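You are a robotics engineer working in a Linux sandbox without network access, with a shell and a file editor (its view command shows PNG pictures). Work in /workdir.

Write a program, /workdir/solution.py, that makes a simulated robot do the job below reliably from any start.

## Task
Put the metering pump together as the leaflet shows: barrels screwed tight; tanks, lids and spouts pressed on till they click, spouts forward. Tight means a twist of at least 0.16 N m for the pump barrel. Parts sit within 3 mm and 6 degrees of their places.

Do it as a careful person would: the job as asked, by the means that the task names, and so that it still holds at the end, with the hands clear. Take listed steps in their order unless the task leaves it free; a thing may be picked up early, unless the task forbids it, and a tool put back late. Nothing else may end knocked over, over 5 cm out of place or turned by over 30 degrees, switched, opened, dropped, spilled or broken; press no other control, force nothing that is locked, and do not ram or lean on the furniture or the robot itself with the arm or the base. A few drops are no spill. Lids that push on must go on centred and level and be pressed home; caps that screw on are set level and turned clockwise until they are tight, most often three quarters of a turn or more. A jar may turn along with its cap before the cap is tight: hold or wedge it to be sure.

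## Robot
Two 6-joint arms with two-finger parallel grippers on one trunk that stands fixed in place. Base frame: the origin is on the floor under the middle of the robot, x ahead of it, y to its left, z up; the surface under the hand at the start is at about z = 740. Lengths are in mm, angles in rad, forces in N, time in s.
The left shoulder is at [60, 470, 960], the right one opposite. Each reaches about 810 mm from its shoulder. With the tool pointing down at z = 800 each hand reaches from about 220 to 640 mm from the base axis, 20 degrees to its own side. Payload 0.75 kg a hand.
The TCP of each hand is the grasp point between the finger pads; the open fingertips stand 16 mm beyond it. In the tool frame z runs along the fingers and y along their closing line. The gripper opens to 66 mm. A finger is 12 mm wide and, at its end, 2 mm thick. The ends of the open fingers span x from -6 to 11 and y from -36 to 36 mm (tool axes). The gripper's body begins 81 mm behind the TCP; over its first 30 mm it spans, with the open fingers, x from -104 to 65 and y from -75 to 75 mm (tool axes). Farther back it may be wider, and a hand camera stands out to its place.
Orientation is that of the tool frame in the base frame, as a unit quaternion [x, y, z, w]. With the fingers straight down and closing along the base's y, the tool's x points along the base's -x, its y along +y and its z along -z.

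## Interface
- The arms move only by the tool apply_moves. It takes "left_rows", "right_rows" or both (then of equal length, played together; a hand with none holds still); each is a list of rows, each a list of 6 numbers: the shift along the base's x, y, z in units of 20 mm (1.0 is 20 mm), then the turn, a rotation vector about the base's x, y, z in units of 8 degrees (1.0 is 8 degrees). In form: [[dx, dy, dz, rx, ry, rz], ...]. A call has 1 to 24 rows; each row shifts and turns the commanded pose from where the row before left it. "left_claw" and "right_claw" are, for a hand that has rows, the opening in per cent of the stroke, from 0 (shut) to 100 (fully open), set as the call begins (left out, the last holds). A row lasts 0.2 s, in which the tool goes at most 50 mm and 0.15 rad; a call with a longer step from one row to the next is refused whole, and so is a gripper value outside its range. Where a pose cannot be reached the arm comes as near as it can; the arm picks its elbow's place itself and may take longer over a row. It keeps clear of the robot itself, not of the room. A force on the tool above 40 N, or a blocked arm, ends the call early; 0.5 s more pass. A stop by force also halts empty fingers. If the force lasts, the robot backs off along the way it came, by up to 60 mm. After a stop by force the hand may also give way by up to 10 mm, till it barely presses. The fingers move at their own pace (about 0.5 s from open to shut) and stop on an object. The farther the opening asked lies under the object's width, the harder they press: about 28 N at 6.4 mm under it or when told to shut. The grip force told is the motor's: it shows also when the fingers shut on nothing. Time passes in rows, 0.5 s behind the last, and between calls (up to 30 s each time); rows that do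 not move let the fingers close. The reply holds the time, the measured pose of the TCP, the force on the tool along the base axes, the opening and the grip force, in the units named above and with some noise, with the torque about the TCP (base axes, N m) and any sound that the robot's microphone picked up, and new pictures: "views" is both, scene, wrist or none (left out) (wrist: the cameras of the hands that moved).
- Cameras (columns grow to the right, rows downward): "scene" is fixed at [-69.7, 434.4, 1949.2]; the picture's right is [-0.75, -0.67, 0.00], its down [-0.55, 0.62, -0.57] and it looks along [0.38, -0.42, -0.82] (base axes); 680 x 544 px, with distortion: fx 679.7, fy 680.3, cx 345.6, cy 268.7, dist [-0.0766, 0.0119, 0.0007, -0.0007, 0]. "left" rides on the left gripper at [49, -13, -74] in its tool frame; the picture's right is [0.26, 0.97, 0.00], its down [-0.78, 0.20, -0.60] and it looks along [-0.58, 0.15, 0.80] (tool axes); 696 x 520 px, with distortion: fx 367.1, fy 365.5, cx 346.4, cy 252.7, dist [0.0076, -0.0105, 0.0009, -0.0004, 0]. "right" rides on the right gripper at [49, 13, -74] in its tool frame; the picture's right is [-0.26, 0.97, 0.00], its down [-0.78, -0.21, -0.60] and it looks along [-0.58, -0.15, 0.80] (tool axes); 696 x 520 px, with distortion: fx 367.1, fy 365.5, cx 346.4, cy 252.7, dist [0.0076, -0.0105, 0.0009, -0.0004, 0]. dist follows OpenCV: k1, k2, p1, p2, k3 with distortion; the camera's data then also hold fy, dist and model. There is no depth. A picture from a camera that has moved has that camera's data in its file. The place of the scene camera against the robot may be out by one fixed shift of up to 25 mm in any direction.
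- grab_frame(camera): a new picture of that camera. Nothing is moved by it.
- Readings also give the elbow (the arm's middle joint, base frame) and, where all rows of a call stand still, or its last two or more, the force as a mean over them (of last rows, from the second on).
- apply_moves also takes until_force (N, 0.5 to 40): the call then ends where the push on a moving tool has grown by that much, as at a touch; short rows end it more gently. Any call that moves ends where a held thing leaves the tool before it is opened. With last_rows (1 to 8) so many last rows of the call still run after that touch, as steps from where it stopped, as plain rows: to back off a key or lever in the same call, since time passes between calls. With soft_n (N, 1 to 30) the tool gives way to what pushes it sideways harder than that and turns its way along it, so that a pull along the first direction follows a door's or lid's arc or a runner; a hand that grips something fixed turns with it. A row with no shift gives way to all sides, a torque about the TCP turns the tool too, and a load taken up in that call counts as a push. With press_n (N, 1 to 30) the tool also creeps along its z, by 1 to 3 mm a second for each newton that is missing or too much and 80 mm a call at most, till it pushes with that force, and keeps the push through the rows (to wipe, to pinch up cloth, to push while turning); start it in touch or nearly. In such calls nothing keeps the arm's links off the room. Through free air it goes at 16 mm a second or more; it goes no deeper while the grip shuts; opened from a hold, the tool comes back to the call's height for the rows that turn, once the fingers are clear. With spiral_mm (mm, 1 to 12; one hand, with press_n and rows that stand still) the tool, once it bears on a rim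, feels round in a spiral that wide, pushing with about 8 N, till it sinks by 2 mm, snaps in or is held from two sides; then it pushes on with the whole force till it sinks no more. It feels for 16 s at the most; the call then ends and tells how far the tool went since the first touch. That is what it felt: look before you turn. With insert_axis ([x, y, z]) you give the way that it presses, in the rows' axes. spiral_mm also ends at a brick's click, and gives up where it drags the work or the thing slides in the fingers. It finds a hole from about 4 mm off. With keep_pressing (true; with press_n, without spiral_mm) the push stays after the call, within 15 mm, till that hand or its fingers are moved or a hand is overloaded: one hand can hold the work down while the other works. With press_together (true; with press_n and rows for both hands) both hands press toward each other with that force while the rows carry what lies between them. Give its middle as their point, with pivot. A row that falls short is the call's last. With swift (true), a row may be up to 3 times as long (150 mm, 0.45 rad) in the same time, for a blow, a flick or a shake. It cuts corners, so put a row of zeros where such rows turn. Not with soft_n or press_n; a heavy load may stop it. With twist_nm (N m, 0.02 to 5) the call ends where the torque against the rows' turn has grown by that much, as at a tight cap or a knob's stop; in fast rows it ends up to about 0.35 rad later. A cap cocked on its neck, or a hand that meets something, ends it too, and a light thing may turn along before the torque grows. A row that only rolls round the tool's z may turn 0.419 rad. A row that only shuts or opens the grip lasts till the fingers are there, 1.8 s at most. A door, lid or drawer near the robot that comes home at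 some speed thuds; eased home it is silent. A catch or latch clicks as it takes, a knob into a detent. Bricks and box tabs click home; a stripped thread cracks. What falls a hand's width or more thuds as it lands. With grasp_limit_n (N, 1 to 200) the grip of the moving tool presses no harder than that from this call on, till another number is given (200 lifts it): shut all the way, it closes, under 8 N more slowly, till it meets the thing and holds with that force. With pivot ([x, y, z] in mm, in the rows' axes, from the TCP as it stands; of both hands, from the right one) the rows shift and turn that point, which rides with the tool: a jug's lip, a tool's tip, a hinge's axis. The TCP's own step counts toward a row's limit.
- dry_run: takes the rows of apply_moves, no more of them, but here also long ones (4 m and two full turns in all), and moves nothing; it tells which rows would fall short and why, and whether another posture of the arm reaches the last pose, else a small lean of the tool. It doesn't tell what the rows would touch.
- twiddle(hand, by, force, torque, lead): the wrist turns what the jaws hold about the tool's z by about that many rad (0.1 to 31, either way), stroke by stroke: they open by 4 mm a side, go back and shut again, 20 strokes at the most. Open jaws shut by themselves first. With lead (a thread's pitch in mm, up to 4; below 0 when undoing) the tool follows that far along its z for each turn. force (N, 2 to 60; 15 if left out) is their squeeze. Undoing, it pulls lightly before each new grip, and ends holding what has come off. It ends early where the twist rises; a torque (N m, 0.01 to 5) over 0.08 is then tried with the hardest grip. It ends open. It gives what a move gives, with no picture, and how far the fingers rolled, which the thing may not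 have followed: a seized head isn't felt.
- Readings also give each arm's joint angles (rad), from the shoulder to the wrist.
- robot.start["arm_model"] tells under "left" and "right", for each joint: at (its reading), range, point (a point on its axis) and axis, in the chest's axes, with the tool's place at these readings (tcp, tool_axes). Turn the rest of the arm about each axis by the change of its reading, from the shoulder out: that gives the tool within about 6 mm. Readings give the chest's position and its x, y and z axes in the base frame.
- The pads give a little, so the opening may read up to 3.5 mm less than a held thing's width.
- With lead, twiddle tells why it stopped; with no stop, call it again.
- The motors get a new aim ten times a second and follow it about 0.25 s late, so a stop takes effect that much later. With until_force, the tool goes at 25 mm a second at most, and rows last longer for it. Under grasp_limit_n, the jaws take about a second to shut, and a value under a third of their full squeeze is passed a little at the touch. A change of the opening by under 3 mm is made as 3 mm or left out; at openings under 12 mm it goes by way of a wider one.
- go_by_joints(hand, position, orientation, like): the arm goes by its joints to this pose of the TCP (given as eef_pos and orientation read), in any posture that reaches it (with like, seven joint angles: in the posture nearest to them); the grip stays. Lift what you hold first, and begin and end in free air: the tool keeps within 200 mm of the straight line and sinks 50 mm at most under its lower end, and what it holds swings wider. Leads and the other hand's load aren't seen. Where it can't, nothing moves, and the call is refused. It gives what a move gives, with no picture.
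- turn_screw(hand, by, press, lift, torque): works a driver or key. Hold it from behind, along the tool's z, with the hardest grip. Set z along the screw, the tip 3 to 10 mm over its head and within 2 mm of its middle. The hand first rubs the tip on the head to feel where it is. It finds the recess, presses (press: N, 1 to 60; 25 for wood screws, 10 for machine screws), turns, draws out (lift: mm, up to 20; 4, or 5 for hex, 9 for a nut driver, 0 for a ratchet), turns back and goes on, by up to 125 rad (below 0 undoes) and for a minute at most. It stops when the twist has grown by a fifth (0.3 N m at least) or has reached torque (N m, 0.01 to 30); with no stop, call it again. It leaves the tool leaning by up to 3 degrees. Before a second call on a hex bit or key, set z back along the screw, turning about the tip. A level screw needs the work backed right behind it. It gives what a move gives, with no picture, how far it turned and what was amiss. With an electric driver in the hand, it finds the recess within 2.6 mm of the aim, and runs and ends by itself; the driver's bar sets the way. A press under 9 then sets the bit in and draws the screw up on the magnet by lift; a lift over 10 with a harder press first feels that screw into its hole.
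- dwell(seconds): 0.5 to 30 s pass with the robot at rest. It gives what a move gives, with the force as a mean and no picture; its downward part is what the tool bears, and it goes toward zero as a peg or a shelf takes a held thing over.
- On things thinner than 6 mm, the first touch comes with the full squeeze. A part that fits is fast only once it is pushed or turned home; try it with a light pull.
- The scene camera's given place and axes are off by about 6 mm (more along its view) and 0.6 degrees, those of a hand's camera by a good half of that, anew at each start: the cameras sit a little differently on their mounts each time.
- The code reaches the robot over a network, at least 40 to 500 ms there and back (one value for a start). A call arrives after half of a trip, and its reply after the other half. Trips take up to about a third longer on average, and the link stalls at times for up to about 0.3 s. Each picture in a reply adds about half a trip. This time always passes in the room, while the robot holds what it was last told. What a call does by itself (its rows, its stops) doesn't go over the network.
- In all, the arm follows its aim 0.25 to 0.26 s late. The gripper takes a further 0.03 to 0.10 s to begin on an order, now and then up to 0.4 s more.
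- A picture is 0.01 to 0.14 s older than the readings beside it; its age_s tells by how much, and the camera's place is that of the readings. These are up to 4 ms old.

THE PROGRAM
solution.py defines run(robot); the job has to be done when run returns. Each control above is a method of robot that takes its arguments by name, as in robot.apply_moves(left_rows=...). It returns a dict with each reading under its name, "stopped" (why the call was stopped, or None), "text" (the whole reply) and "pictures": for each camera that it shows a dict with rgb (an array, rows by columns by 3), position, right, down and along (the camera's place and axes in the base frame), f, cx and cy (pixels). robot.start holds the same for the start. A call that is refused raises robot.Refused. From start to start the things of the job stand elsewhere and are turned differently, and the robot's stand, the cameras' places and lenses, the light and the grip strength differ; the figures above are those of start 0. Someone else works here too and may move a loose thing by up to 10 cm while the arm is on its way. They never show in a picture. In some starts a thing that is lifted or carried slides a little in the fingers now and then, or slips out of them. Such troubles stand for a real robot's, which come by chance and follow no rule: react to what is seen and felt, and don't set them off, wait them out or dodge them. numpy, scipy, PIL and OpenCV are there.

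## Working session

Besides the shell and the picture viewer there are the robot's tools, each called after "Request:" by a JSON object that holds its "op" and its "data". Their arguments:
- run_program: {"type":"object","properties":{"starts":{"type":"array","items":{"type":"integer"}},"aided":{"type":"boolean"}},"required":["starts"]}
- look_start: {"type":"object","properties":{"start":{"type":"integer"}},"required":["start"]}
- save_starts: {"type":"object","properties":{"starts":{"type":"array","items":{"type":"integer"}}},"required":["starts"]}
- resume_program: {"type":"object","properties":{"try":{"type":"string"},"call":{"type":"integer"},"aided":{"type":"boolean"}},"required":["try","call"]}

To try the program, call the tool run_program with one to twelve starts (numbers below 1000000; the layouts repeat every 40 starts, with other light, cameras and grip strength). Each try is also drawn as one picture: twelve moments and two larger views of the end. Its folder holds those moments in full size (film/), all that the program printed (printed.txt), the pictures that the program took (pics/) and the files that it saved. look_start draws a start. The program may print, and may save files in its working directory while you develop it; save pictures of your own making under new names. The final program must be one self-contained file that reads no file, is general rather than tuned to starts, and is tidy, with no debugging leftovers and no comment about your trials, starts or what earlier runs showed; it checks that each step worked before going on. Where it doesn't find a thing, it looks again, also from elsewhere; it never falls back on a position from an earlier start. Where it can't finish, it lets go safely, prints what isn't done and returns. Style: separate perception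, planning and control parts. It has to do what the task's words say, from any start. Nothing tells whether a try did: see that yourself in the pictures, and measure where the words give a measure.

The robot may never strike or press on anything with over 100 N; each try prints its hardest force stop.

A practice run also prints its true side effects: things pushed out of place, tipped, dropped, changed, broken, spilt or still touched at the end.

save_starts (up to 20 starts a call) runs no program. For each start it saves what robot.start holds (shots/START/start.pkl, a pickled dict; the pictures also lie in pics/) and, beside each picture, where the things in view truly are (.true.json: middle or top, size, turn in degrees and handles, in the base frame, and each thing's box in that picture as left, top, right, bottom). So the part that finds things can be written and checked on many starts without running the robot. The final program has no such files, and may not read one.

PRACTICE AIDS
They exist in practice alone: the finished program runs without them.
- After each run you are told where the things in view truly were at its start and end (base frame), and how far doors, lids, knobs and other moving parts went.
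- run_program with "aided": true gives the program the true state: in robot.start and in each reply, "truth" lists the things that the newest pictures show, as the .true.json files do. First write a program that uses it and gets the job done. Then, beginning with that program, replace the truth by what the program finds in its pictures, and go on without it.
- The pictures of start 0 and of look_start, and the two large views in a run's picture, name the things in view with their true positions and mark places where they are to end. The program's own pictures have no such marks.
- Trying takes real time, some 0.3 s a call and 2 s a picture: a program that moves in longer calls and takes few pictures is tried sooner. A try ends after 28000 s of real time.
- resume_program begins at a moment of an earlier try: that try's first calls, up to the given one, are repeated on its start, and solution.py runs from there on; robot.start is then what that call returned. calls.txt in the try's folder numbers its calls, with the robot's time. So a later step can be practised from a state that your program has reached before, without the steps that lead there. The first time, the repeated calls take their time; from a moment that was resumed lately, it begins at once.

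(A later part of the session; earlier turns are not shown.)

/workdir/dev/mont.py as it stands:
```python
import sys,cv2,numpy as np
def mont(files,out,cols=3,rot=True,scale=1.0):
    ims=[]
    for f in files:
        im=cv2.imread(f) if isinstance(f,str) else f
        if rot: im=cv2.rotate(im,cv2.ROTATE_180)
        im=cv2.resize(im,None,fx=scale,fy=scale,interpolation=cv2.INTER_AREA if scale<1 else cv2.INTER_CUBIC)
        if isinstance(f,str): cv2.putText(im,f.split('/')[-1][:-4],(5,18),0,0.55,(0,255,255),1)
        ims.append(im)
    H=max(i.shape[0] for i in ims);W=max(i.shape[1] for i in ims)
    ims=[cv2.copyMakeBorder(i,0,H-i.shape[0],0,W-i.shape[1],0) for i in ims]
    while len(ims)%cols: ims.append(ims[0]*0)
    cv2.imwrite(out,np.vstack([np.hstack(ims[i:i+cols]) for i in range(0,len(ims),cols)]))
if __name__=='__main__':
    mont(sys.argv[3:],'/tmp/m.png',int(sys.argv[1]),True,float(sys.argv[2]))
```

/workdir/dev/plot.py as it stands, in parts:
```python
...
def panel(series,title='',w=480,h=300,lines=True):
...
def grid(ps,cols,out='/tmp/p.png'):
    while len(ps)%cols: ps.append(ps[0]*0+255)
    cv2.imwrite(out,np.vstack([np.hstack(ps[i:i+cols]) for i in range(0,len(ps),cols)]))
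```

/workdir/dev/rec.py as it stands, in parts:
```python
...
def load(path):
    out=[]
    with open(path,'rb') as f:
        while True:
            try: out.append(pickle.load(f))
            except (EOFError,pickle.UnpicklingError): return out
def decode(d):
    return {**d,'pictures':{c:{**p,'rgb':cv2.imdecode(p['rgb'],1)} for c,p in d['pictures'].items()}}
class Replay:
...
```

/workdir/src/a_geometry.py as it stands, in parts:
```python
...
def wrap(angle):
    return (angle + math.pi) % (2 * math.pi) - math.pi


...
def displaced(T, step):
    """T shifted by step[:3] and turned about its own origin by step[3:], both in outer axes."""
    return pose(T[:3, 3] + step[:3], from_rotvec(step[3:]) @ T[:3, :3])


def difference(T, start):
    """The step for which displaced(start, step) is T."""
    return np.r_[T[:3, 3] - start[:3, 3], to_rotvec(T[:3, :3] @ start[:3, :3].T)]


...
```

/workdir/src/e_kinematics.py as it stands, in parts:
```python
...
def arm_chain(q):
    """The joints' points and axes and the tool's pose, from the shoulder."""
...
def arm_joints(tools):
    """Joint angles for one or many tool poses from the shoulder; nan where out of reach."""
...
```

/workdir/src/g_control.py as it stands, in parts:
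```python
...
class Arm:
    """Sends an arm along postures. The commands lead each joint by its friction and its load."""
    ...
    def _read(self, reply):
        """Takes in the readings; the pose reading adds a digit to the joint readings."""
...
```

Request:
{"op": "run_program", "data": {"starts": [5,10,4,8,6,13], "aided": true}}

```text
start 5: the program ran to its end; ended at 352 s after 162 calls; force stops 0; side effects: none; picture: runs/010_start5/film.png
truly, at the start (base frame, mm): strainer middle [395.0, -67.0, 767.0], turned -76.0 degrees; piston middle [320.0, -50.0, 795.0], turned 90.0 degrees; strainer middle [457.0, -234.0, 767.0], turned -53.0 degrees; piston middle [320.0, -110.0, 795.0], turned 90.0 degrees; yoke middle [452.0, 451.0, 770.0], turned -19.0 degrees; resin tank middle [559.0, 363.0, 797.0], turned -156.0 degrees; tank lid middle [563.0, 480.0, 759.0], turned -4.0 degrees; pump barrel middle [416.0, 327.0, 779.0], turned 138.0 degrees; spout middle [346.0, 531.0, 785.0], turned -113.0 degrees; hardener tank middle [399.0, -179.0, 797.0], turned -55.0 degrees; tank lid middle [542.0, -205.0, 759.0], turned -85.0 degrees; pump barrel middle [382.0, -105.0, 779.0], turned -4.0 degrees; spout middle [341.0, 380.0, 785.0], turned -40.0 degrees; pump base middle [385.0, 150.0, 770.0], turned -90.0 degrees; green carrying board middle [420.0, 150.0, 751.0], turned -90.0 degrees; pump leaflet middle [714.0, 63.0, 873.0], turned -88.0 degrees
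truly, at the end (base frame, mm): strainer middle [395.0, -67.0, 767.0], turned -76.0 degrees; piston middle [320.0, -50.0, 795.0], turned 90.0 degrees; strainer middle [457.0, -234.0, 767.0], turned -53.0 degrees; piston middle [320.0, -110.0, 795.0], turned 90.0 degrees; yoke middle [452.0, 451.0, 770.0], turned -19.0 degrees; resin tank middle [559.0, 363.0, 797.0], turned -156.0 degrees; tank lid middle [563.0, 480.0, 759.0], turned -4.0 degrees; pump barrel middle [416.0, 327.0, 779.0], turned 138.0 degrees; spout middle [346.0, 531.0, 785.0], turned -113.0 degrees; hardener tank middle [399.0, -179.0, 797.0], turned -55.0 degrees; tank lid middle [542.0, -205.0, 759.0], turned -85.0 degrees; pump barrel middle [382.0, -105.0, 779.0], turned -4.0 degrees; spout middle [341.0, 380.0, 785.0], turned -40.0 degrees
0.7716640796829178 [408. 165. 750.]
left s 0.79 0.81 428 [-25.83 -23.81   2.76  -0.58   0.31  -0.79] err [-1.23  0.39  1.93]
left s 0.81 0.9 474 [-2.95  5.36 -0.06  0.06 -0.28  0.53] err [-0.76 -0.83 -5.67]
left s 0.8 0.88 518 [ 0.55  2.18 -2.6  -0.44  0.05 -0.12] err [ 1.14  0.28 -1.17]
left s 0.8 0.83 480 [-0.04  0.12  0.09  0.18 -0.01  0.06] err [-0.81  0.28  6.  ]
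left s 0.8 0.92 557 [ 0.08 -0.54  0.21 -0.17  0.02  0.  ] err [ 0.8  -0.42 -6.23]
left s 0.8 0.84 497 [ 0.08 -0.3   0.08  0.    0.01  0.06] err [-1.16  0.86  3.8 ]
[-0.   -0.   -0.    0.02  0.01 -0.02 23.82 12.95 -0.35 -0.01  0.   -0.    3.17  0.48  0.56 -0.   -0.   -0.  ]
20 [-0.65  1.14  3.14 -0.16  0.08 -0.11]
8 [-0.25  0.45  0.26 -0.24 -0.19 -0.16]
6 [ 0.53 -1.02  1.89 -0.55 -0.43 -0.15]
4 [-0.14 -0.17 -0.83  0.03  0.13  0.02]
2 [-0.05  0.64  0.1   0.17  0.01  0.21]
20 [0.52 0.59 1.79 0.24 0.24 0.03]
8 [-0.16  0.5   2.16 -0.18 -0.1  -0.22]
6 [-0.34  0.05 -0.25 -0.16 -0.11 -0.27]
4 [ 0.87 -0.89  1.07 -0.38 -0.37 -0.19]
2 [-0.98  1.02 -1.43  0.02  0.13  0.07]
20 [-0.7   0.58  3.46 -0.08 -0.08  0.02]
8 [-0.22  0.59  0.46 -0.16 -0.15 -0.04]
6 [ 0.74 -0.42 -0.42 -0.13 -0.12 -0.04]
4 [-0.22  0.05 -0.29  0.19  0.03 -0.09]
2 [-0.46  0.36  0.49  0.18  0.02 -0.09]
right s 0.63 0.9 330 [-22.15 -26.93 -11.25  -1.64   2.16  -1.06] err [-2.22 -0.9  -8.97]
right s 0.76 0.83 430 [ 4.71 -3.66  0.49 -0.32  0.56 -0.69] err [-1.21  1.15 -1.91]
right s 0.74 0.86 429 [-1.61 -0.93 -1.17 -0.18 -0.33 -0.15] err [-0.43 -0.73 -1.57]
right s 0.76 0.72 396 [ 0.48 -0.28 -0.09 -0.08 -0.01 -0.02] err [-0.79 -0.44 -4.75]
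right s 0.76 0.86 458 [ 0.21 -0.08  0.2  -0.1   0.   -0.07] err [0.88 2.41 3.45]
right s 0.76 0.84 455 [ 0.61  0.09 -0.43  0.16 -0.04  0.02] err [-1.19 -3.82 -7.65]
[-0.    0.    0.   -0.01 -0.05 -0.02 11.04 17.48  0.61  0.    0.   -0.    4.69  0.82 -4.62  0.    0.   -0.  ]
20 [ 0.1  -2.05 -6.23 -0.69 -0.01 -0.04]
8 [ 0.72 -0.51  4.12 -0.15 -0.29 -0.04]
6 [-0.55  0.72  3.43  0.28 -0.02 -0.02]
4 [-1.13 -0.26 -1.77  0.21  0.1  -0.03]
2 [-0.38 -0.25 -0.18  0.27  0.08 -0.1 ]
20 [ 0.41 -0.28 -1.16 -0.45 -0.01  0.34]
8 [-0.16 -0.45 -1.12 -0.1   0.03 -0.05]
6 [-0.56 -0.85  0.04 -0.2   0.02 -0.09]
4 [-0.57 -0.77  1.76 -0.21  0.03 -0.08]
2 [ 0.02  0.34  0.58 -0.11 -0.01 -0.08]
20 [-0.75  0.02 -0.99 -0.14  0.42  0.23]
8 [-0.64 -1.03  0.55 -0.16  0.01  0.29]
6 [-0.46 -0.52  0.68  0.15  0.07 -0.16]
4 [ 0.47  0.27  3.14  0.33 -0.34 -0.18]
2 [ 0.37 -0.02  2.85  0.31 -0.33 -0.17]

start 10: the program crashed; ended at 173 s after 83 calls; force stops 0; side effects: none; picture: runs/010_start10/film.png
truly, at the start (base frame, mm): strainer middle [421.0, -465.0, 767.0], turned -1.0 degrees; piston middle [370.0, -300.0, 795.0], turned 90.0 degrees; strainer middle [497.0, -380.0, 767.0], turned -77.0 degrees; piston middle [370.0, -360.0, 795.0], turned 90.0 degrees; yoke middle [477.0, 200.0, 770.0], turned 101.0 degrees; resin tank middle [632.0, 92.0, 797.0], turned 140.0 degrees; tank lid middle [591.0, 240.0, 759.0], turned -9.0 degrees; pump barrel middle [354.0, 77.0, 779.0], turned -168.0 degrees; spout middle [381.0, 269.0, 785.0], turned -63.0 degrees; hardener tank middle [718.0, -420.0, 762.0], turned 93.0 degrees; tank lid middle [490.0, -264.0, 759.0], turned 62.0 degrees; pump barrel middle [680.0, -267.0, 755.0], turned -85.0 degrees; spout middle [386.0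, 135.0, 785.0], turned -74.0 degrees; pump base middle [435.0, -100.0, 770.0], turned -90.0 degrees; green carrying board middle [470.0, -100.0, 751.0], turned -90.0 degrees
truly, at the end (base frame, mm): strainer middle [421.0, -465.0, 767.0], turned -1.0 degrees; piston middle [370.0, -300.0, 795.0], turned 90.0 degrees; strainer middle [497.0, -380.0, 767.0], turned -77.0 degrees; piston middle [370.0, -360.0, 795.0], turned 90.0 degrees; yoke middle [477.0, 200.0, 770.0], turned 101.0 degrees; resin tank middle [632.0, 92.0, 797.0], turned 140.0 degrees; tank lid middle [591.0, 240.0, 759.0], turned -9.0 degrees; pump barrel middle [354.0, 77.0, 779.0], turned -168.0 degrees; spout middle [381.0, 269.0, 785.0], turned -63.0 degrees; hardener tank middle [718.0, -420.0, 762.0], turned 93.0 degrees; tank lid middle [490.0, -264.0, 759.0], turned 62.0 degrees; pump barrel middle [680.0, -267.0, 755.0], turned -85.0 degrees; spout middle [386.0, 135.0, 785.0], turned -74.0 degrees; pump base middle [435.0, -100.0, 770.0], turned -90.0 degrees; green carrying board middle [470.0, -100.0, 751.0], turned -90.0 degrees
 -0.09  0.01  0.09]
2 [ 0.53  0.3  -0.8  -0.1  -0.08  0.1 ]
20 [ 1.96 -0.55 -4.31 -0.01 -0.37 -0.4 ]
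8 [ 0.86 -0.49  4.19 -0.02 -0.02 -0.41]
6 [-0.61  0.41  5.2   0.08  0.41  0.13]
4 [-0.18  0.47 -0.72  0.08  0.38  0.13]
2 [-0.82  0.36  1.79  0.08  0.47  0.14]
20 [-0.31  0.66 -6.22 -0.05 -0.57 -0.06]
8 [ 0.34  0.09  0.18 -0.05 -0.58 -0.06]
6 [-0.49 -0.05 -0.8  -0.07 -0.23 -0.05]
4 [ 0.21  0.18  0.18 -0.04  0.07 -0.06]
2 [ 1.31 -0.3  -5.11  0.02 -0.13 -0.08]
right s 0.25 0.08 36 [-28.11  72.75  -2.83  -6.55   7.57 -18.42] err [  1.96   3.13 -14.32]
skip -75 10
skip 75 10
skip 0 40
skip 35 -15
skip -35 25
[0. 0. 0. 0. 0. 0. 0. 0. 0. 0. 0. 0. 0. 0. 0. 0. 0. 0.]
no survey -60 180
no survey -60 360
no survey 40 360
no survey 40 180
no survey 170 180
no survey 170 360
no view strainer [ -14. -365.   17.]
no view strainer [ -14. -365.   17.]
no view piston [ -65. -200.   45.]
no view piston [ -65. -200.   45.]
no view strainer [  62. -280.   17.]
no view strainer [  62. -280.   17.]
no view piston [ -65. -260.   45.]
no view piston [ -65. -260.   45.]
no view hardener tank [ 283. -320.   12.]
no view hardener tank [ 283. -320.   12.]
no view tank lid [  55. -164.    9.]
no view tank lid [  55. -164.    9.]
no view pump barrel [ 245. -167.    5.]
no view pump barrel [ 245. -167.    5.]
Traceback (most recent call last):
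  File "solution.py", line 51, in run
    q=viewpoint(a.kinematics,space,np.array([0,0,30.]),260,66); travel(a,q); T=a.tool; rng=np.random.default_rng(0)
                                                                ~~~~~~^^^^^
  File "solution.py", line 17, in travel
    r=route(a.kinematics,space,a.q,q,66)
  File "/workdir/src/f_space.py", line 116, in route
    if min(gap(start), gap(end)) > 20 and clear(start, end, 20):
                       ~~~^^^^^
  File "/workdir/src/f_space.py", line 97, in gap
    return space.clearance(kinematics, q, opening, load)
           ~~~~~~~~~~~~~~~^^^^^^^^^^^^^^^^^^^^^^^^^^^^^^
  File "/workdir/src/f_space.py", line 74, in clearance
    tool = kinematics.tool(q)
  File "/workdir/src/e_kinematics.py", line 68, in tool
    return self.shoulder @ arm_chain(q + self.offsets)[2]
                                     ~~^~~~~~~~~~~~~~
TypeError: unsupported operand type(s) for +: 'NoneType' and 'float'

start 4: the program ran to its end; ended at 314 s after 156 calls; force stops 0; side effects: none; picture: runs/010_start4/film.png
truly, at the start (base frame, mm): strainer middle [555.0, -265.0, 767.0], turned 143.0 degrees; piston middle [370.0, -100.0, 795.0], turned 90.0 degrees; strainer middle [594.0, -256.0, 767.0], turned 145.0 degrees; piston middle [370.0, -160.0, 795.0], turned 90.0 degrees; yoke middle [529.0, 481.0, 770.0], turned -48.0 degrees; resin tank middle [400.0, 273.0, 797.0], turned -27.0 degrees; tank lid middle [557.0, 346.0, 759.0], turned 78.0 degrees; pump barrel middle [686.0, 292.0, 757.0], turned 85.0 degrees; spout middle [396.0, 494.0, 785.0], turned -108.0 degrees; hardener tank middle [615.0, -63.0, 797.0], turned -28.0 degrees; tank lid middle [649.0, -199.0, 756.0], turned 131.0 degrees; pump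 barrel middle [563.0, -202.0, 779.0], turned 71.0 degrees; spout middle [440.0, 345.0, 785.0], turned 98.0 degrees; pump base middle [435.0, 100.0, 770.0], turned -90.0 degrees; green carrying board middle [470.0, 100.0, 751.0], turned -90.0 degrees
truly, at the end (base frame, mm): strainer middle [555.0, -265.0, 767.0], turned 143.0 degrees; piston middle [370.0, -100.0, 795.0], turned 90.0 degrees; piston middle [370.0, -160.0, 795.0], turned 90.0 degrees; yoke middle [529.0, 481.0, 770.0], turned -48.0 degrees; resin tank middle [400.0, 273.0, 797.0], turned -27.0 degrees; tank lid middle [557.0, 346.0, 759.0], turned 78.0 degrees; pump barrel middle [686.0, 292.0, 757.0], turned 85.0 degrees; spout middle [396.0, 494.0, 785.0], turned -108.0 degrees; hardener tank middle [615.0, -63.0, 797.0], turned -28.0 degrees; tank lid middle [649.0, -199.0, 756.0], turned 131.0 degrees; pump barrel middle [563.0, -202.0, 779.0], turned 71.0 degrees; spout middle [440.0, 345.0, 785.0], turned 98.0 degrees
21 [444.  84. 750.]
left s 0.78 0.8 446 [-10.27  19.39  -2.21   1.48  -0.    -1.91] err [-2.87  2.38 -0.66]
left s 0.8 0.92 475 [-0.3   6.36 -0.71  0.71 -0.59 -1.99] err [-2.06 -1.65 -4.11]
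left s 0.81 0.87 538 [-0.64  0.44  0.31 -0.28  0.6   0.64] err [ 1.2  -0.74 -0.57]
left s 0.81 0.82 478 [ 0.21 -0.34 -0.2   0.01 -0.17  0.06] err [-1.4   1.67  1.82]
left s 0.81 0.94 518 [-0.26 -0.2  -0.24  0.07 -0.03 -0.06] err [ 1.44 -0.85 -1.35]
left s 0.81 0.84 491 [-0.18  0.4  -0.45  0.09 -0.11  0.08] err [-2.59  0.6  -1.39]
[  0.     0.     0.    -0.01  -0.01  -0.03   7.59 -15.94  -1.11  -0.    -0.     0.     0.21   0.11  -1.69  -0.    -0.01  -0.  ]
20 [-1.6  -0.72  0.89  0.08  0.48  0.08]
8 [-0.5   1.15 -0.1   0.1   0.35  0.13]
6 [-0.43  1.08  1.67  0.06  0.31  0.13]
4 [ 0.44 -0.93  0.31 -0.35 -0.21 -0.11]
2 [-0.26  0.57 -1.09  0.03 -0.09 -0.12]
20 [-0.3   1.92 -4.3   0.42  0.12 -0.08]
8 [-0.94  0.6   3.41  0.17 -0.   -0.11]
6 [ 0.12 -0.78  1.89 -0.33 -0.22  0.11]
4 [-0.25  0.6  -2.58 -0.15 -0.04  0.17]
2 [ 0.88 -1.21  1.32 -0.29 -0.04  0.16]
20 [-0.2   0.5   4.89 -0.25 -0.26 -0.01]
8 [-0.78  0.88  0.77  0.09  0.11  0.01]
6 [-0.39  0.48 -2.19  0.39  0.42  0.01]
4 [ 0.4  -0.21 -0.73  0.3   0.   -0.07]
2 [ 1.06 -0.86  0.62 -0.11 -0.09 -0.1 ]
right s 0.74 0.79 391 [-25.29  32.45   3.76   3.98   4.42  -3.43] err [  0.58  -1.01 -11.4 ]
right s 0.59 0.87 352 [ 2.39 -1.41 -9.58  1.14  2.13  0.43] err [-2.05 -1.05  0.6 ]
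right s 0.79 0.82 450 [-1.18  0.14 -1.45  0.31 -0.27  0.03] err [-1.49  2.2  -1.7 ]
right s 0.74 0.77 418 [ 1.26  0.68  0.2   0.2  -0.19 -0.21] err [ 0.64 -3.12 -2.39]
right s 0.74 0.89 460 [ 0.12  0.24 -0.05 -0.06 -0.01  0.03] err [0.09 2.83 1.77]
right s 0.74 0.91 492 [-0.05  0.43 -0.7   0.14 -0.11  0.09] err [-0.11 -3.62  0.06]
[  0.     0.     0.01  -0.09   0.01  -0.04  10.71 -10.69   2.35  -0.     0.     0.02   1.46  -0.56  -3.77   0.     0.    -0.  ]
20 [-0.3  -1.74 -5.41 -0.83  0.39 -0.02]
8 [ 0.25 -1.43 -0.68 -0.65  0.18 -0.17]
6 [ 0.17 -0.04  0.69 -0.18  0.14 -0.09]
4 [ 0.4   0.46 -0.41  0.05  0.01 -0.09]
2 [-0.66  0.11 -0.52  0.01  0.06 -0.02]
20 [ 0.85 -0.16 -8.22 -0.14  0.15  0.05]
8 [ 0.61 -0.47  0.2  -0.16  0.15  0.09]
6 [-0.   -0.21 -0.01 -0.13  0.13  0.15]
4 [-0.62  0.81  1.72  0.04 -0.04  0.17]
2 [ 0.26 -0.09  1.4  -0.13 -0.21 -0.14]
20 [ -1.51  -0.85 -13.33  -0.88   0.81   0.17]
8 [ 0.12  0.47  4.57 -0.33  0.35 -0.04]
6 [ 0.88  0.6   1.5   0.14 -0.16 -0.11]
4 [ 0.4  -0.04  0.31  0.13 -0.15 -0.11]
2 [-1.42 -2.01 -9.06 -0.45  0.33 -0.05]

start 8: the program crashed; ended at 116 s after 58 calls; force stops 0; side effects: none; picture: runs/010_start8/film.png
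truly, at the start (base frame, mm): strainer middle [586.0, -241.0, 767.0], turned -167.0 degrees; piston middle [520.0, -250.0, 795.0], turned 90.0 degrees; strainer middle [657.0, -402.0, 767.0], turned -49.0 degrees; piston middle [520.0, -310.0, 795.0], turned 90.0 degrees; yoke middle [734.0, 344.0, 770.0], turned 167.0 degrees; resin tank middle [543.0, 153.0, 797.0], turned -144.0 degrees; tank lid middle [604.0, 247.0, 759.0], turned -127.0 degrees; pump barrel middle [725.0, 147.0, 779.0], turned 52.0 degrees; spout middle [768.0, 217.0, 785.0], turned 100.0 degrees; hardener tank middle [609.0, -309.0, 797.0], turned 36.0 degrees; tank lid middle [581.0, -386.0, 759.0], turned 171.0 degrees; pump barrel middle [772.0, -303.0, 779.0], turned -44.0 degrees; spout middle [594.0, 328.0, 785.0], turned -120.0 degrees
truly, at the end (base frame, mm): strainer middle [586.0, -241.0, 767.0], turned -167.0 degrees; piston middle [520.0, -250.0, 795.0], turned 90.0 degrees; piston middle [520.0, -310.0, 795.0], turned 90.0 degrees; yoke middle [734.0, 344.0, 770.0], turned 167.0 degrees; resin tank middle [543.0, 153.0, 797.0], turned -144.0 degrees; tank lid middle [604.0, 247.0, 759.0], turned -127.0 degrees; pump barrel middle [725.0, 147.0, 779.0], turned 52.0 degrees; spout middle [768.0, 217.0, 785.0], turned 100.0 degrees; hardener tank middle [609.0, -309.0, 797.0], turned 36.0 degrees; tank lid middle [581.0, -386.0, 759.0], turned 171.0 degrees; pump barrel middle [772.0, -303.0, 779.0], turned -44.0 degrees; spout middle [594.0, 328.0, 785.0], turned -120.0 degrees; pump base middle [585.0, -50.0, 770.0], turned -90.0 degrees; green carrying board middle [620.0, -50.0, 751.0], turned -90.0 degrees
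0.7279017384101218 [588. -42. 750.]
left s 0.73 0.75 325 [-12.62 -11.18  -4.24  -1.38   2.21   0.43] err [-0.57 -0.32 -7.02]
left s 0.72 0.83 453 [ 3.86  0.49  6.8  -1.36  0.54  0.3 ] err [-1.95 -0.9  -0.58]
left s 0.75 0.94 464 [ 0.39 -1.05 -0.15 -0.13  0.04 -0.15] err [ 2.94  1.08 -0.14]
left s 0.78 0.78 426 [ 0.76 -0.5  -0.79 -0.08 -0.16  0.04] err [-2.68 -0.31 -7.22]
left s 0.78 0.88 462 [-0.09 -0.22  0.07 -0.03  0.02 -0.05] err [ 3.37 -0.57  7.61]
left s 0.78 0.78 464 [ 0.1   0.1  -0.22  0.05 -0.12  0.03] err [-3.48  0.69 -6.07]
[-0.    0.   -0.    0.05 -0.01 -0.01 -1.26  3.32 -0.6  -0.    0.   -0.01  0.47  2.68 -1.25  0.   -0.   -0.  ]
Traceback (most recent call last):
  File "solution.py", line 53, in run
    T2=shifted(T,np.r_[rng.normal(0,5,2),40]); a.glide(T2,step=15)
                                               ~~~~~~~^^^^^^^^^^^^
  File "/workdir/src/g_control.py", line 96, in glide
    raise Trouble(f"a place is out of the {self.hand} arm's reach")
g_control.Trouble: a place is out of the left arm's reach

start 6: the program crashed; ended at 232 s after 112 calls; force stops 0; side effects: none; picture: runs/010_start6/film.png
truly, at the start (base frame, mm): strainer middle [649.0, -234.0, 767.0], turned -20.0 degrees; piston middle [420.0, -250.0, 795.0], turned 90.0 degrees; strainer middle [709.0, -261.0, 746.0], turned 91.0 degrees; piston middle [420.0, -310.0, 795.0], turned 90.0 degrees; yoke middle [676.0, 321.0, 770.0], turned -93.0 degrees; resin tank middle [609.0, 148.0, 797.0], turned -170.0 degrees; tank lid middle [509.0, 292.0, 759.0], turned 107.0 degrees; pump barrel middle [424.0, 148.0, 779.0], turned 58.0 degrees; spout middle [408.0, 301.0, 785.0], turned -170.0 degrees; hardener tank middle [654.0, -411.0, 797.0], turned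 101.0 degrees; tank lid middle [517.0, -325.0, 759.0], turned 24.0 degrees; pump barrel middle [552.0, -445.0, 779.0], turned -51.0 degrees; spout middle [473.0, 218.0, 785.0], turned 82.0 degrees; pump base middle [485.0, -50.0, 770.0], turned -90.0 degrees; green carrying board middle [520.0, -50.0, 751.0], turned -90.0 degrees
truly, at the end (base frame, mm): strainer middle [649.0, -234.0, 767.0], turned -20.0 degrees; piston middle [420.0, -250.0, 795.0], turned 90.0 degrees; strainer middle [709.0, -261.0, 746.0], turned 91.0 degrees; piston middle [420.0, -310.0, 795.0], turned 90.0 degrees; yoke middle [676.0, 321.0, 770.0], turned -93.0 degrees; resin tank middle [609.0, 148.0, 797.0], turned -170.0 degrees; tank lid middle [509.0, 292.0, 759.0], turned 107.0 degrees; pump barrel middle [424.0, 148.0, 779.0], turned 58.0 degrees; spout middle [408.0, 301.0, 785.0], turned -170.0 degrees; hardener tank middle [654.0, -411.0, 797.0], turned 101.0 degrees; tank lid middle [517.0, -325.0, 759.0], turned 24.0 degrees; pump barrel middle [552.0, -445.0, 779.0], turned -51.0 degrees; spout middle [473.0, 218.0, 785.0], turned 82.0 degrees; green carrying board middle [520.0, -50.0, 751.0], turned -90.0 degrees; pump base middle [485.0, -50.0, 770.0], turned -90.0 degrees; pump leaflet middle [842.0, -18.0, 873.0], turned -86.0 degrees
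0.04 -0.47  0.01 -0.1 ] err [-0.44  0.64 -1.7 ]
left s 0.78 0.83 468 [-0.45  0.53  0.07 -0.04  0.07 -0.09] err [ 0.98 -0.33  2.98]
left s 0.78 0.85 491 [-0.13 -0.54 -0.21 -0.09 -0.14  0.04] err [-2.82  1.6   0.68]
[  0.    -0.    -0.    -0.08  -0.03   0.01 -10.4   -8.66   2.03  -0.     0.     0.03   1.79   0.54  -1.87  -0.     0.     0.  ]
20 [-2.2   1.22 -6.35  0.19  0.51  0.11]
8 [-0.38  0.6   3.9  -0.04  0.03  0.16]
6 [-0.38  0.05  1.81 -0.11 -0.    0.11]
4 [-0.46  0.3   1.18  0.1   0.03 -0.37]
2 [ 0.24 -0.57  0.07 -0.2  -0.14 -0.34]
20 [ 0.43  0.65 -7.01  0.36  0.59  0.24]
8 [-0.19  0.58 -0.65  0.06  0.39  0.21]
6 [-0.29  0.48  1.64  0.04  0.37  0.2 ]
4 [-0.6  -0.03 -0.71  0.29 -0.11 -0.09]
2 [-0.5  -0.24  1.51  0.25 -0.18 -0.29]
20 [ 0.41  0.47  3.73 -0.23 -0.03  0.1 ]
8 [-0.19  1.16 -0.25 -0.17 -0.    0.22]
6 [-0.6   0.34  1.32 -0.11 -0.17 -0.12]
4 [-0.3  -0.62  5.25 -0.39 -0.31  0.04]
2 [ 0.21  0.15 -1.69 -0.21 -0.13  0.13]
right s 0.76 0.77 415 [-0.43 10.    1.82  0.93  0.96 -3.26] err [-1.77 -0.35 -3.35]
right s 0.79 0.83 453 [-4.55  9.79 -1.18  1.26  0.2  -3.04] err [ 0.37  0.82 -5.26]
right s 0.81 0.83 486 [ 1.49 -1.49  3.97 -0.06  0.77  0.32] err [-0.85  0.07 -3.56]
right s 0.79 0.81 466 [ 0.55  0.11 -0.22 -0.09 -0.24 -0.02] err [ 0.52 -2.32  5.69]
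right s 0.79 0.91 520 [ 0.29  0.11  0.15  0.19  0.09 -0.01] err [-0.25  3.38 -1.7 ]
right s 0.79 0.91 512 [ 0.15  0.23 -0.13  0.18 -0.07  0.03] err [-0.49 -4.25 -1.46]
[ -0.     0.     0.    -0.01   0.01  -0.06  -3.91 -11.25  -0.41   0.    -0.    -0.    -5.21  -1.3    1.7    0.    -0.01  -0.  ]
Traceback (most recent call last):
  File "solution.py", line 48, in run
    if q is not None and travel(a,q): snap(a,t['name'])
                         ~~~~~~^^^^^
  File "solution.py", line 19, in travel
    for k,via in enumerate(r): a.follow(sweep(a.q,via),rest=0)
                               ~~~~~~~~^^^^^^^^^^^^^^^^^^^^^^^
  File "/workdir/src/g_control.py", line 86, in follow
    self._send(rows + [[0.0] * 6] * rest, **options)
    ~~~~~~~~~~^^^^^^^^^^^^^^^^^^^^^^^^^^^^^^^^^^^^^^
  File "/workdir/src/g_control.py", line 74, in _send
    raise Trouble(f"the {self.hand} arm was stopped ({self.reply['stopped'] or 'out of reach'})")
g_control.Trouble: the right arm was stopped (out of reach)

start 13: the program crashed; ended at 206 s after 84 calls; force stops 0; side effects: none; picture: runs/010_start13/film.png
truly, at the start (base frame, mm): strainer middle [401.0, -189.0, 767.0], turned -15.0 degrees; piston middle [370.0, -200.0, 795.0], turned 90.0 degrees; strainer middle [526.0, -208.0, 767.0], turned 12.0 degrees; piston middle [370.0, -260.0, 795.0], turned 90.0 degrees; yoke middle [470.0, 330.0, 770.0], turned -90.0 degrees; resin tank middle [626.0, 197.0, 797.0], turned -123.0 degrees; tank lid middle [577.0, 345.0, 759.0], turned 157.0 degrees; pump barrel middle [490.0, 195.0, 779.0], turned 117.0 degrees; spout middle [378.0, 324.0, 785.0], turned 116.0 degrees; hardener tank middle [632.0, -357.0, 797.0], turned 91.0 degrees; tank lid middle [579.0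, -130.0, 759.0], turned -110.0 degrees; pump barrel middle [688.0, -195.0, 755.0], turned -92.0 degrees; spout middle [369.0, 209.0, 785.0], turned 22.0 degrees; pump base middle [435.0, 0.0, 770.0], turned -90.0 degrees; green carrying board middle [470.0, 0.0, 751.0], turned -90.0 degrees
truly, at the end (base frame, mm): strainer middle [401.0, -189.0, 767.0], turned -15.0 degrees; piston middle [370.0, -200.0, 795.0], turned 90.0 degrees; strainer middle [526.0, -208.0, 767.0], turned 12.0 degrees; piston middle [370.0, -260.0, 795.0], turned 90.0 degrees; yoke middle [470.0, 330.0, 770.0], turned -90.0 degrees; resin tank middle [626.0, 197.0, 797.0], turned -123.0 degrees; tank lid middle [577.0, 345.0, 759.0], turned 157.0 degrees; pump barrel middle [490.0, 195.0, 779.0], turned 117.0 degrees; spout middle [378.0, 324.0, 785.0], turned 116.0 degrees; hardener tank middle [632.0, -357.0, 797.0], turned 91.0 degrees; tank lid middle [579.0, -130.0, 759.0], turned -110.0 degrees; pump barrel middle [688.0, -195.0, 755.0], turned -92.0 degrees; spout middle [369.0, 209.0, 785.0], turned 22.0 degrees; pump base middle [435.0, 0.0, 770.0], turned -90.0 degrees; green carrying board middle [470.0, 0.0, 751.0], turned -90.0 degrees; pump leaflet middle [801.0, 100.0, 873.0], turned -87.0 degrees
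  0.15  0.09  0.13]
2 [ 0.41 -0.44  1.09  0.1   0.13  0.1 ]
20 [ 1.5   0.67 -1.6   0.1  -0.12 -0.25]
8 [ 0.8   1.1   1.38 -0.09  0.03 -0.31]
6 [-0.73 -0.65  5.34 -0.75  0.28  0.02]
4 [ 0.1   0.5   2.22 -0.35  0.03  0.03]
2 [ 0.03  0.55  0.51 -0.27 -0.02  0.02]
20 [ 0.82  0.1  -4.38  0.36 -0.04  0.03]
8 [ 0.9   0.39  3.79  0.37 -0.06  0.02]
6 [ 0.78  0.58 -2.49  0.03 -0.13 -0.05]
4 [-0.35  0.95 -0.1   0.08 -0.06 -0.1 ]
2 [-0.73 -0.59  0.61 -0.12  0.18  0.08]
right s 0.25 0.11 33 [  7.01 -19.21  -3.6   -7.75  -9.49  18.82] err [ -2.59   5.06 -14.1 ]
skip -75 10
skip 75 10
skip 0 40
skip 35 -15
skip -35 25
[0. 0. 0. 0. 0. 0. 0. 0. 0. 0. 0. 0. 0. 0. 0. 0. 0. 0.]
no survey -60 180
no survey -60 360
no survey 40 360
no survey 40 180
no survey 170 180
no survey 170 360
no view strainer [ -34. -189.   17.]
no view strainer [ -34. -189.   17.]
no view piston [ -65. -200.   45.]
no view piston [ -65. -200.   45.]
no view strainer [  91. -208.   17.]
no view strainer [  91. -208.   17.]
no view piston [ -65. -260.   45.]
no view piston [ -65. -260.   45.]
no view hardener tank [ 197. -357.   47.]
no view hardener tank [ 197. -357.   47.]
no view tank lid [ 144. -130.    9.]
no view tank lid [ 144. -130.    9.]
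no view pump barrel [ 253. -195.    5.]
no view pump barrel [ 253. -195.    5.]
Traceback (most recent call last):
  File "solution.py", line 51, in run
    q=viewpoint(a.kinematics,space,np.array([0,0,30.]),260,66); travel(a,q); T=a.tool; rng=np.random.default_rng(0)
                                                                ~~~~~~^^^^^
  File "solution.py", line 17, in travel
    r=route(a.kinematics,space,a.q,q,66)
  File "/workdir/src/f_space.py", line 116, in route
    if min(gap(start), gap(end)) > 20 and clear(start, end, 20):
                       ~~~^^^^^
  File "/workdir/src/f_space.py", line 97, in gap
    return space.clearance(kinematics, q, opening, load)
           ~~~~~~~~~~~~~~~^^^^^^^^^^^^^^^^^^^^^^^^^^^^^^
  File "/workdir/src/f_space.py", line 74, in clearance
    tool = kinematics.tool(q)
  File "/workdir/src/e_kinematics.py", line 68, in tool
    return self.shoulder @ arm_chain(q + self.offsets)[2]
                                     ~~^~~~~~~~~~~~~~
TypeError: unsupported operand type(s) for +: 'NoneType' and 'float'
```

```bash
cd /workdir; cat > dev/an6.py <<'EOF'
from rec import *
from g_control import *
from plot import *
from mont import mont
C=load('/workdir/runs/010_start6/calls.pkl'); print([l for l in C[-1][2]['text'].split('\n') if 'reach' in l],C[-1][2]['right_joint angles'],C[-2][2]['right_joint angles'],len(C[-1][1]['right_rows']),C[-1][2]['right_eef_pos'])
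ims=[]
for run in('010_start10','010_start13'):
    C=load(f'/workdir/runs/{run}/calls.pkl'); d=[c for c in C if 'right' in c[2]['pictures']][-1]; ims.append(decode(d[2])['pictures']['right']['rgb'][:,:,::-1].copy())
mont(ims,'/tmp/m.png',2)
np.set_printoptions(precision=1)
def trace(run,h):
    R=Replay(run); a=Arm(R,h); aim=a.aim; out=[]
    for n,k,d in R.calls[1:]:
        if h+'_rows' not in k: continue
        for r in k[h+'_rows']: aim=displaced(aim,np.r_[np.array(r[:3])*20,np.radians(r[3:])*8])
        q0=a.q; a._read(d); out.append((len(k[h+'_rows']),a.q,a.q-q0,wrap(arm_joints(aim)-a.q),difference(aim,arm_chain(a.q)[2]),d['t']))
    return out
if __name__=='__main__':
    o=trace('010_start4','right')
    for n,q,dq,e,c,t in o[-19:-1]: print(n,t,dq*1000,e*1000,c*[1,1,1,1e3,1e3,1e3])
    ps=[]
    for run,h in(('010_start4','right'),('010_start4','left'),('010_start5','left'),('010_start5','right')):
        o=[x for x in trace(run,h)]; o=[(*b[:2],a[2]+b[2],*b[3:]) for a,b in zip(o,o[1:]) if b[0]==1]
        for j,lever in((0,0),(1,0),(2,0)):
            f=lambda q:np.hypot(*arm_chain(q)[2][:2,3])
            ps.append(panel([([f(x[1]) for x in o if s*x[2][j]>0.01],[x[3][j]*1000 for x in o if s*x[2][j]>0.01]) for s in(1,-1)],f'{run} {h} j{j} vs radius',lines=False,w=400,h=220))
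    grid(ps,3)
EOF
cd dev; python3 an6.py
```

```text
['right hand out of reach, approached as far as the arm can: row 1 (row 1: the arm is stretched; short by 5.0 mm and 0.0 rad)'] [0.529, 1.141, 0.0, 0.236, -0.335, 1.653, -1.923] [0.529, 1.089, 0.0, 0.37, -0.335, 1.574, -1.897] 24 [621.5, -218.1, 900.3]
5 288.0 [ -0.8 -24.5 125.8   0.3 -78.   -1.1] [  7.7 -34.   -2.7 -22.9  -3.9  11.7] [  0.3   0.8  21.5  22.2 -38.4  -5.8]
2 289.0 [  0.2  -4.2  32.9  -2.2 -33.2   3.4] [ 10.7 -34.4  -3.4 -20.4  -7.7  11.4] [ -1.    3.   22.3  27.8 -39.1  -1.9]
2 289.9 [  0.   -2.    7.    4.1 -12.4  -1.2] [ 11.5 -34.4  -1.2 -22.4  -9.5  12.5] [ -1.2   3.   21.6  26.4 -40.1  -2.2]
2 290.9 [  0.   -2.5  15.7   0.3 -17.8   0.2] [ 11.8 -35.8  -0.3 -22.9  -6.8  12. ] [ -1.6   2.6  22.   24.3 -39.4  -1. ]
2 291.8 [ 1.1 -4.1 14.4  0.2 -9.3  0.1] [ 10.9 -35.2  -3.  -23.5  -5.3  11.4] [ -0.9   2.5  22.5  24.5 -40.4  -1. ]
5 293.4 [  -3.9   19.3 -187.7   -0.3  148.9   -6.1] [  6.9  20.9 -41.  -20.4  15.6   6.2] [  1.6   2.7   0.5  -6.9 -17.5  -1.8]
6 295.1 [   1.3  -10.8  137.1    1.4 -103.8    1.4] [ 11.5 -27.8 -19.4 -22.8  11.9  10.1] [ -1.8   2.   22.8  17.8 -35.8   0.8]
2 296.1 [  0.   -2.6  16.8  -0.  -13.6  -0.3] [ 13.2 -31.5 -11.3 -24.4   5.1  14.5] [ -2.3   2.5  22.6  19.4 -37.3  -1.9]
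2 297.0 [ 1.1 -1.9 11.   0.  -9.8  0.1] [ 13.8 -32.8  -8.6 -25.8   2.1  17.4] [ -2.3   2.7  22.6  20.3 -38.4  -4.1]
2 298.0 [ 2.3 -1.8  4.9 -1.6 -7.3  2. ] [ 12.  -32.7  -3.4 -25.4  -0.8  17.9] [ -1.6   1.9  20.9  18.7 -36.6  -6.3]
2 299.0 [-0.3 -0.6  8.7 -5.5 -7.1  5.3] [  8.2 -34.2   4.  -19.8  -7.1  12.9] [ -0.6   1.2  19.5  21.5 -33.6  -5.2]
5 300.6 [   6.2    7.8 -149.9    1.2  129.1    2.8] [  9.6  11.6 -24.7 -18.    8.7   8.7] [ -0.8   3.    0.9  -5.2 -14.9  -1.2]
6 302.3 [ -7.5   7.5 107.2   8.8 -81.2 -10.3] [  7.7 -11.2 -10.5 -23.5   1.5  13.3] [  0.8   1.3  10.1   5.  -27.3  -6.4]
3 303.5 [ -0.2  -1.2 -15.5  -2.6   4.2   3.5] [  7.6 -41.1   5.1 -24.6 -14.1  13.9] [  1.    1.1  23.7  29.5 -44.3  -8.6]
2 304.4 [  0.1 -12.3  41.8  -3.5 -41.1   1.8] [  9.8 -40.2   7.3 -22.3 -10.3  12.1] [ -1.1   1.3  22.2  24.9 -39.1  -3.5]
2 305.4 [  0.   -4.9  19.6   0.1 -14.5   0.2] [ 10.2 -39.6   6.7 -21.6  -8.4  11.3] [ -1.5   1.4  21.9  23.6 -37.7  -1.8]
3 306.5 [  0.2   0.1  35.5   1.6 -22.4  -0.5] [ 10.3 -11.4 -18.4 -22.1   7.3  10.8] [ -0.5   3.   12.8   7.6 -28.    0.4]
24 311.9 [-1006.3  -687.1   523.1   -56.5   345.6   -41.5] [ 10.8 -32.2  32.8 -22.8 -17.   11.6] [ -6.2  -0.1   2.7 -21.8 -15.8  -4.3]
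```

View /tmp/p.png

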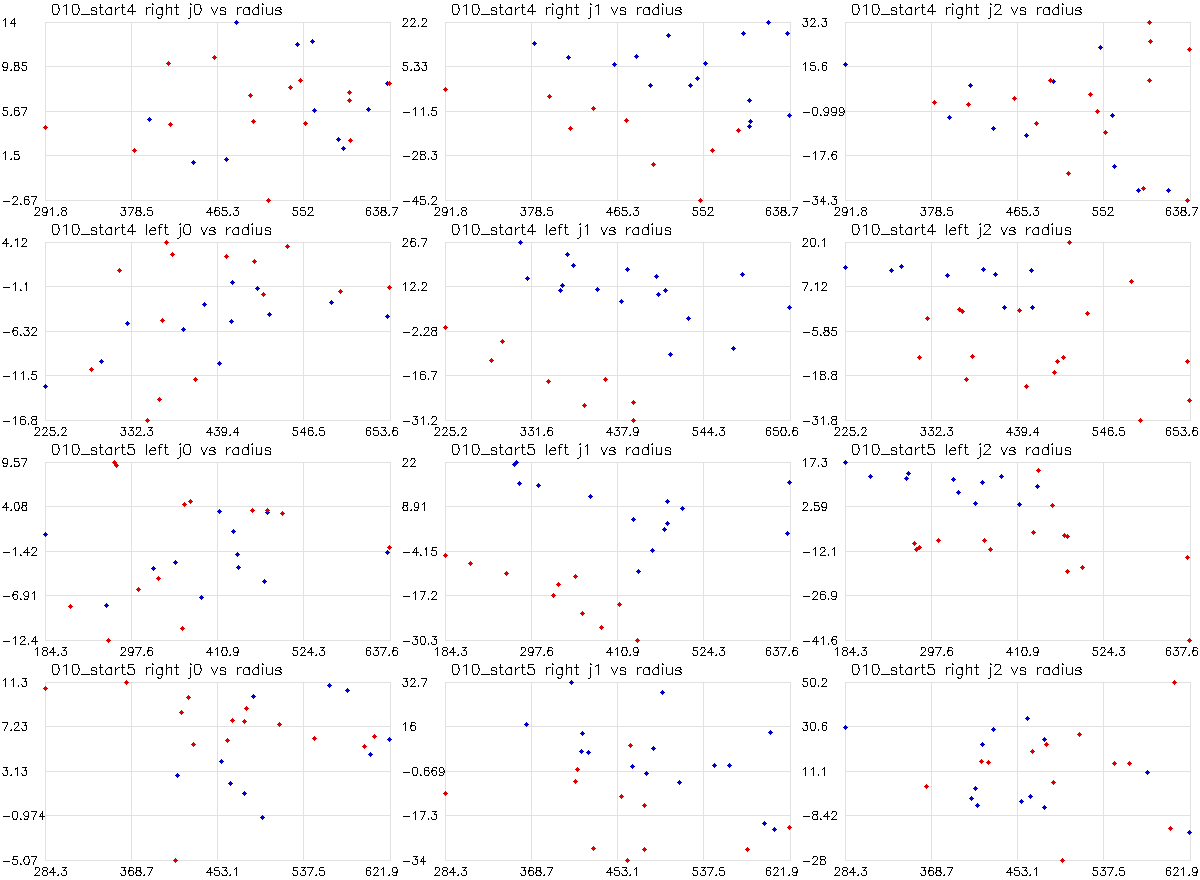

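View /tmp/m.png

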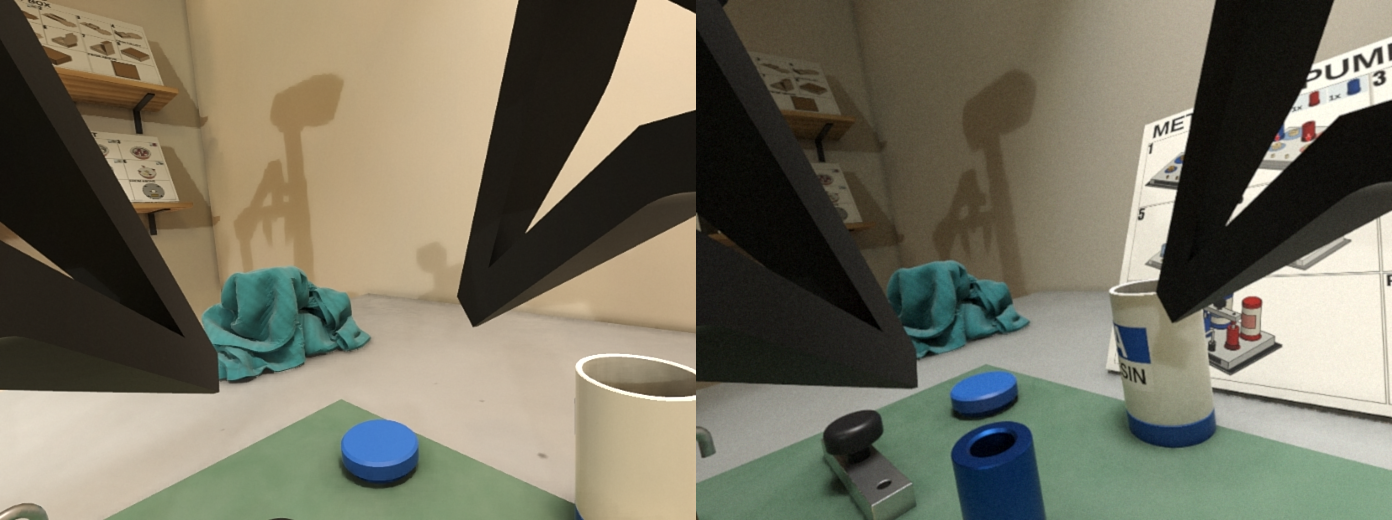

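```bash
cd /workdir/dev; cat > an7.py <<'EOF'
from rec import *
from g_control import *
for run in('010_start10','010_start13'):
    C=load(f'/workdir/runs/{run}/calls.pkl')
    for i,(n,k,d) in enumerate(C):
        if 'right_rows' in k or i==0: print(i,len(k.get('right_rows',[])),d['t'],d['right_joint angles'],d['right_eef_pos'],d['right_orientation'],[l for l in d['text'].split('\n') if 'reach' in l or 'clear' in l])
EOF
python3 an7.py; cat ../runs/010_start10/printed.txt | head -3
```

```text
0 0 0.0 [0.469, -0.166, 0.0, 1.93, 0.002, 1.386, 0.466] [328.9, -333.3, 1008.5] [-0.001, 1.0, -0.001, -0.004] []
3 17 11.8 [-0.3, -0.086, 0.0, 1.58, 0.007, 1.653, -0.002] [377.3, -566.8, 1086.8] [0.149, 0.989, 0.004, -0.002] []
81 24 169.6 [0.67, 0.703, 0.0, 0.948, -0.024, 0.908, 0.038] [570.7, -70.2, 959.2] [-0.302, 0.909, 0.089, 0.273] []
82 7 171.7 [0.953, 0.923, 0.0, 0.777, -0.031, 0.681, 0.045] [475.1, 106.6, 910.8] [-0.413, 0.831, 0.166, 0.333] []
83 1 172.5 [0.953, 0.923, 0.0, 0.777, -0.033, 0.679, 0.047] [475.2, 107.0, 911.1] [-0.413, 0.831, 0.167, 0.335] []
0 0 0.0 [0.878, 0.145, 0.0, 1.295, -0.002, 1.712, 0.878] [314.1, -164.2, 1087.7] [0.0, 1.0, -0.004, -0.002] []
3 24 12.3 [-0.314, -0.086, 0.0, 1.566, 0.016, 1.667, -0.017] [376.0, -569.8, 1091.5] [0.148, 0.989, 0.008, -0.002] []
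82 24 202.1 [0.614, 0.691, 0.0, 1.03, -0.026, 0.789, 0.04] [594.7, -97.0, 947.3] [-0.274, 0.91, 0.089, 0.298] []
83 9 204.7 [0.977, 0.976, 0.0, 0.845, -0.049, 0.431, 0.063] [470.2, 131.1, 879.0] [-0.412, 0.803, 0.198, 0.383] []
84 1 205.7 [0.977, 0.977, 0.0, 0.843, -0.051, 0.429, 0.063] [470.2, 131.5, 879.1] [-0.412, 0.802, 0.197, 0.384] []
0.3048937449198283 [633. 285. 750.]
left s 0.29 0.02 11 [-37.83  21.22  -1.16   0.3   -1.72  -9.34] err [ 4.54 -1.78 -3.73]
left s 0.28 0.12 43 [-56.81  40.16 -10.47   8.68   6.01 -15.81] err [-1.85  4.11 -3.57]
```

```bash
cd /workdir/dev; cat > an7.py <<'EOF'
from rec import *
from g_control import *
from mont import mont
ims=[]
for run in('010_start10','010_start13'):
    C=load(f'/workdir/runs/{run}/calls.pkl')
    for i,(n,k,d) in enumerate(C[:5]):
        print(i,n,{a:len(b) if isinstance(b,list) else b for a,b in k.items()},d.get('t'),d.get('left_eef_pos'),d.get('left_joint angles'))
        if i and 'scene' in d['pictures']: p=decode(d)['pictures']['scene']; ims.append(p['rgb'][:,:,::-1].copy()); print(p['position'])
mont(ims,'/tmp/m.png',2,False)
for k in range(40): print(np.round(pickle.load(open(f'/workdir/shots/{k}/start.pkl','rb'))['pictures']['scene']['position']).astype(int).tolist(),end='')
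EOF
python3 an7.py
```

```text
0 start {} 0.0 [353.6, 15.2, 969.7] [0.998, 0.738, 0.0, 0.74, 0.0, 1.679, 0.997]
1 apply_moves {'left_rows': 24, 'left_claw': 100} 5.5 [450.6, 464.7, 1082.8] [0.003, 0.115, 0.0, 1.351, 0.017, 1.682, 0.236]
2 apply_moves {'left_rows': 8, 'left_claw': 100} 7.7 [378.2, 567.1, 1096.9] [-0.307, -0.08, 0.0, 1.541, 0.021, 1.686, -0.005]
3 apply_moves {'right_rows': 17, 'right_claw': 100} 11.8 [377.2, 566.8, 1096.9] [-0.309, -0.084, 0.0, 1.545, 0.021, 1.686, -0.005]
4 grab_frame {'camera': 'scene'} None None None
[ -343.4 -1068.6  2047.1]
0 start {} 0.0 [335.8, 112.3, 1041.3] [0.915, 0.333, 0.0, 1.18, 0.0, 1.641, 0.911]
1 apply_moves {'left_rows': 22, 'left_claw': 100} 5.1 [404.1, 521.1, 1087.6] [-0.157, -0.031, 0.0, 1.517, 0.016, 1.663, 0.106]
2 apply_moves {'left_rows': 4, 'left_claw': 100} 6.7 [376.6, 566.7, 1092.6] [-0.305, -0.089, 0.0, 1.566, 0.016, 1.665, -0.002]
3 apply_moves {'right_rows': 24, 'right_claw': 100} 12.3 [375.6, 566.4, 1092.2] [-0.307, -0.093, 0.0, 1.569, 0.017, 1.667, -0.002]
4 grab_frame {'camera': 'scene'} None None None
[ 209.1 -685.6 1438.2]
[-70, 434, 1949][-31, -1051, 1553][115, -391, 1627][16, -556, 1922][33, 801, 1388][99, -586, 1908][52, 659, 1889][-20, -706, 1807][-69, -927, 1999][292, -687, 1488][-343, -1069, 2047][230, 126, 1788][225, 1023, 1696][209, -686, 1438][349, -686, 1523][141, 908, 2234][245, 1016, 1745][-621, -907, 1961][105, 336, 1657][164, 863, 1390][172, -834, 1794][236, -682, 1412][46, 664, 1680][158, 615, 1543][295, 903, 1419][219, -757, 1441][131, -625, 1894][153, 765, 1448][297, 844, 1398][60, 317, 1636][243, 737, 1925][272, 731, 1434][-223, 672, 1811][154, -439, 1665][8, -1036, 1612][272, -632, 1363][-21, 589, 1882][326, -379, 1651][164, -839, 1842][-420, 1394, 2225]
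```

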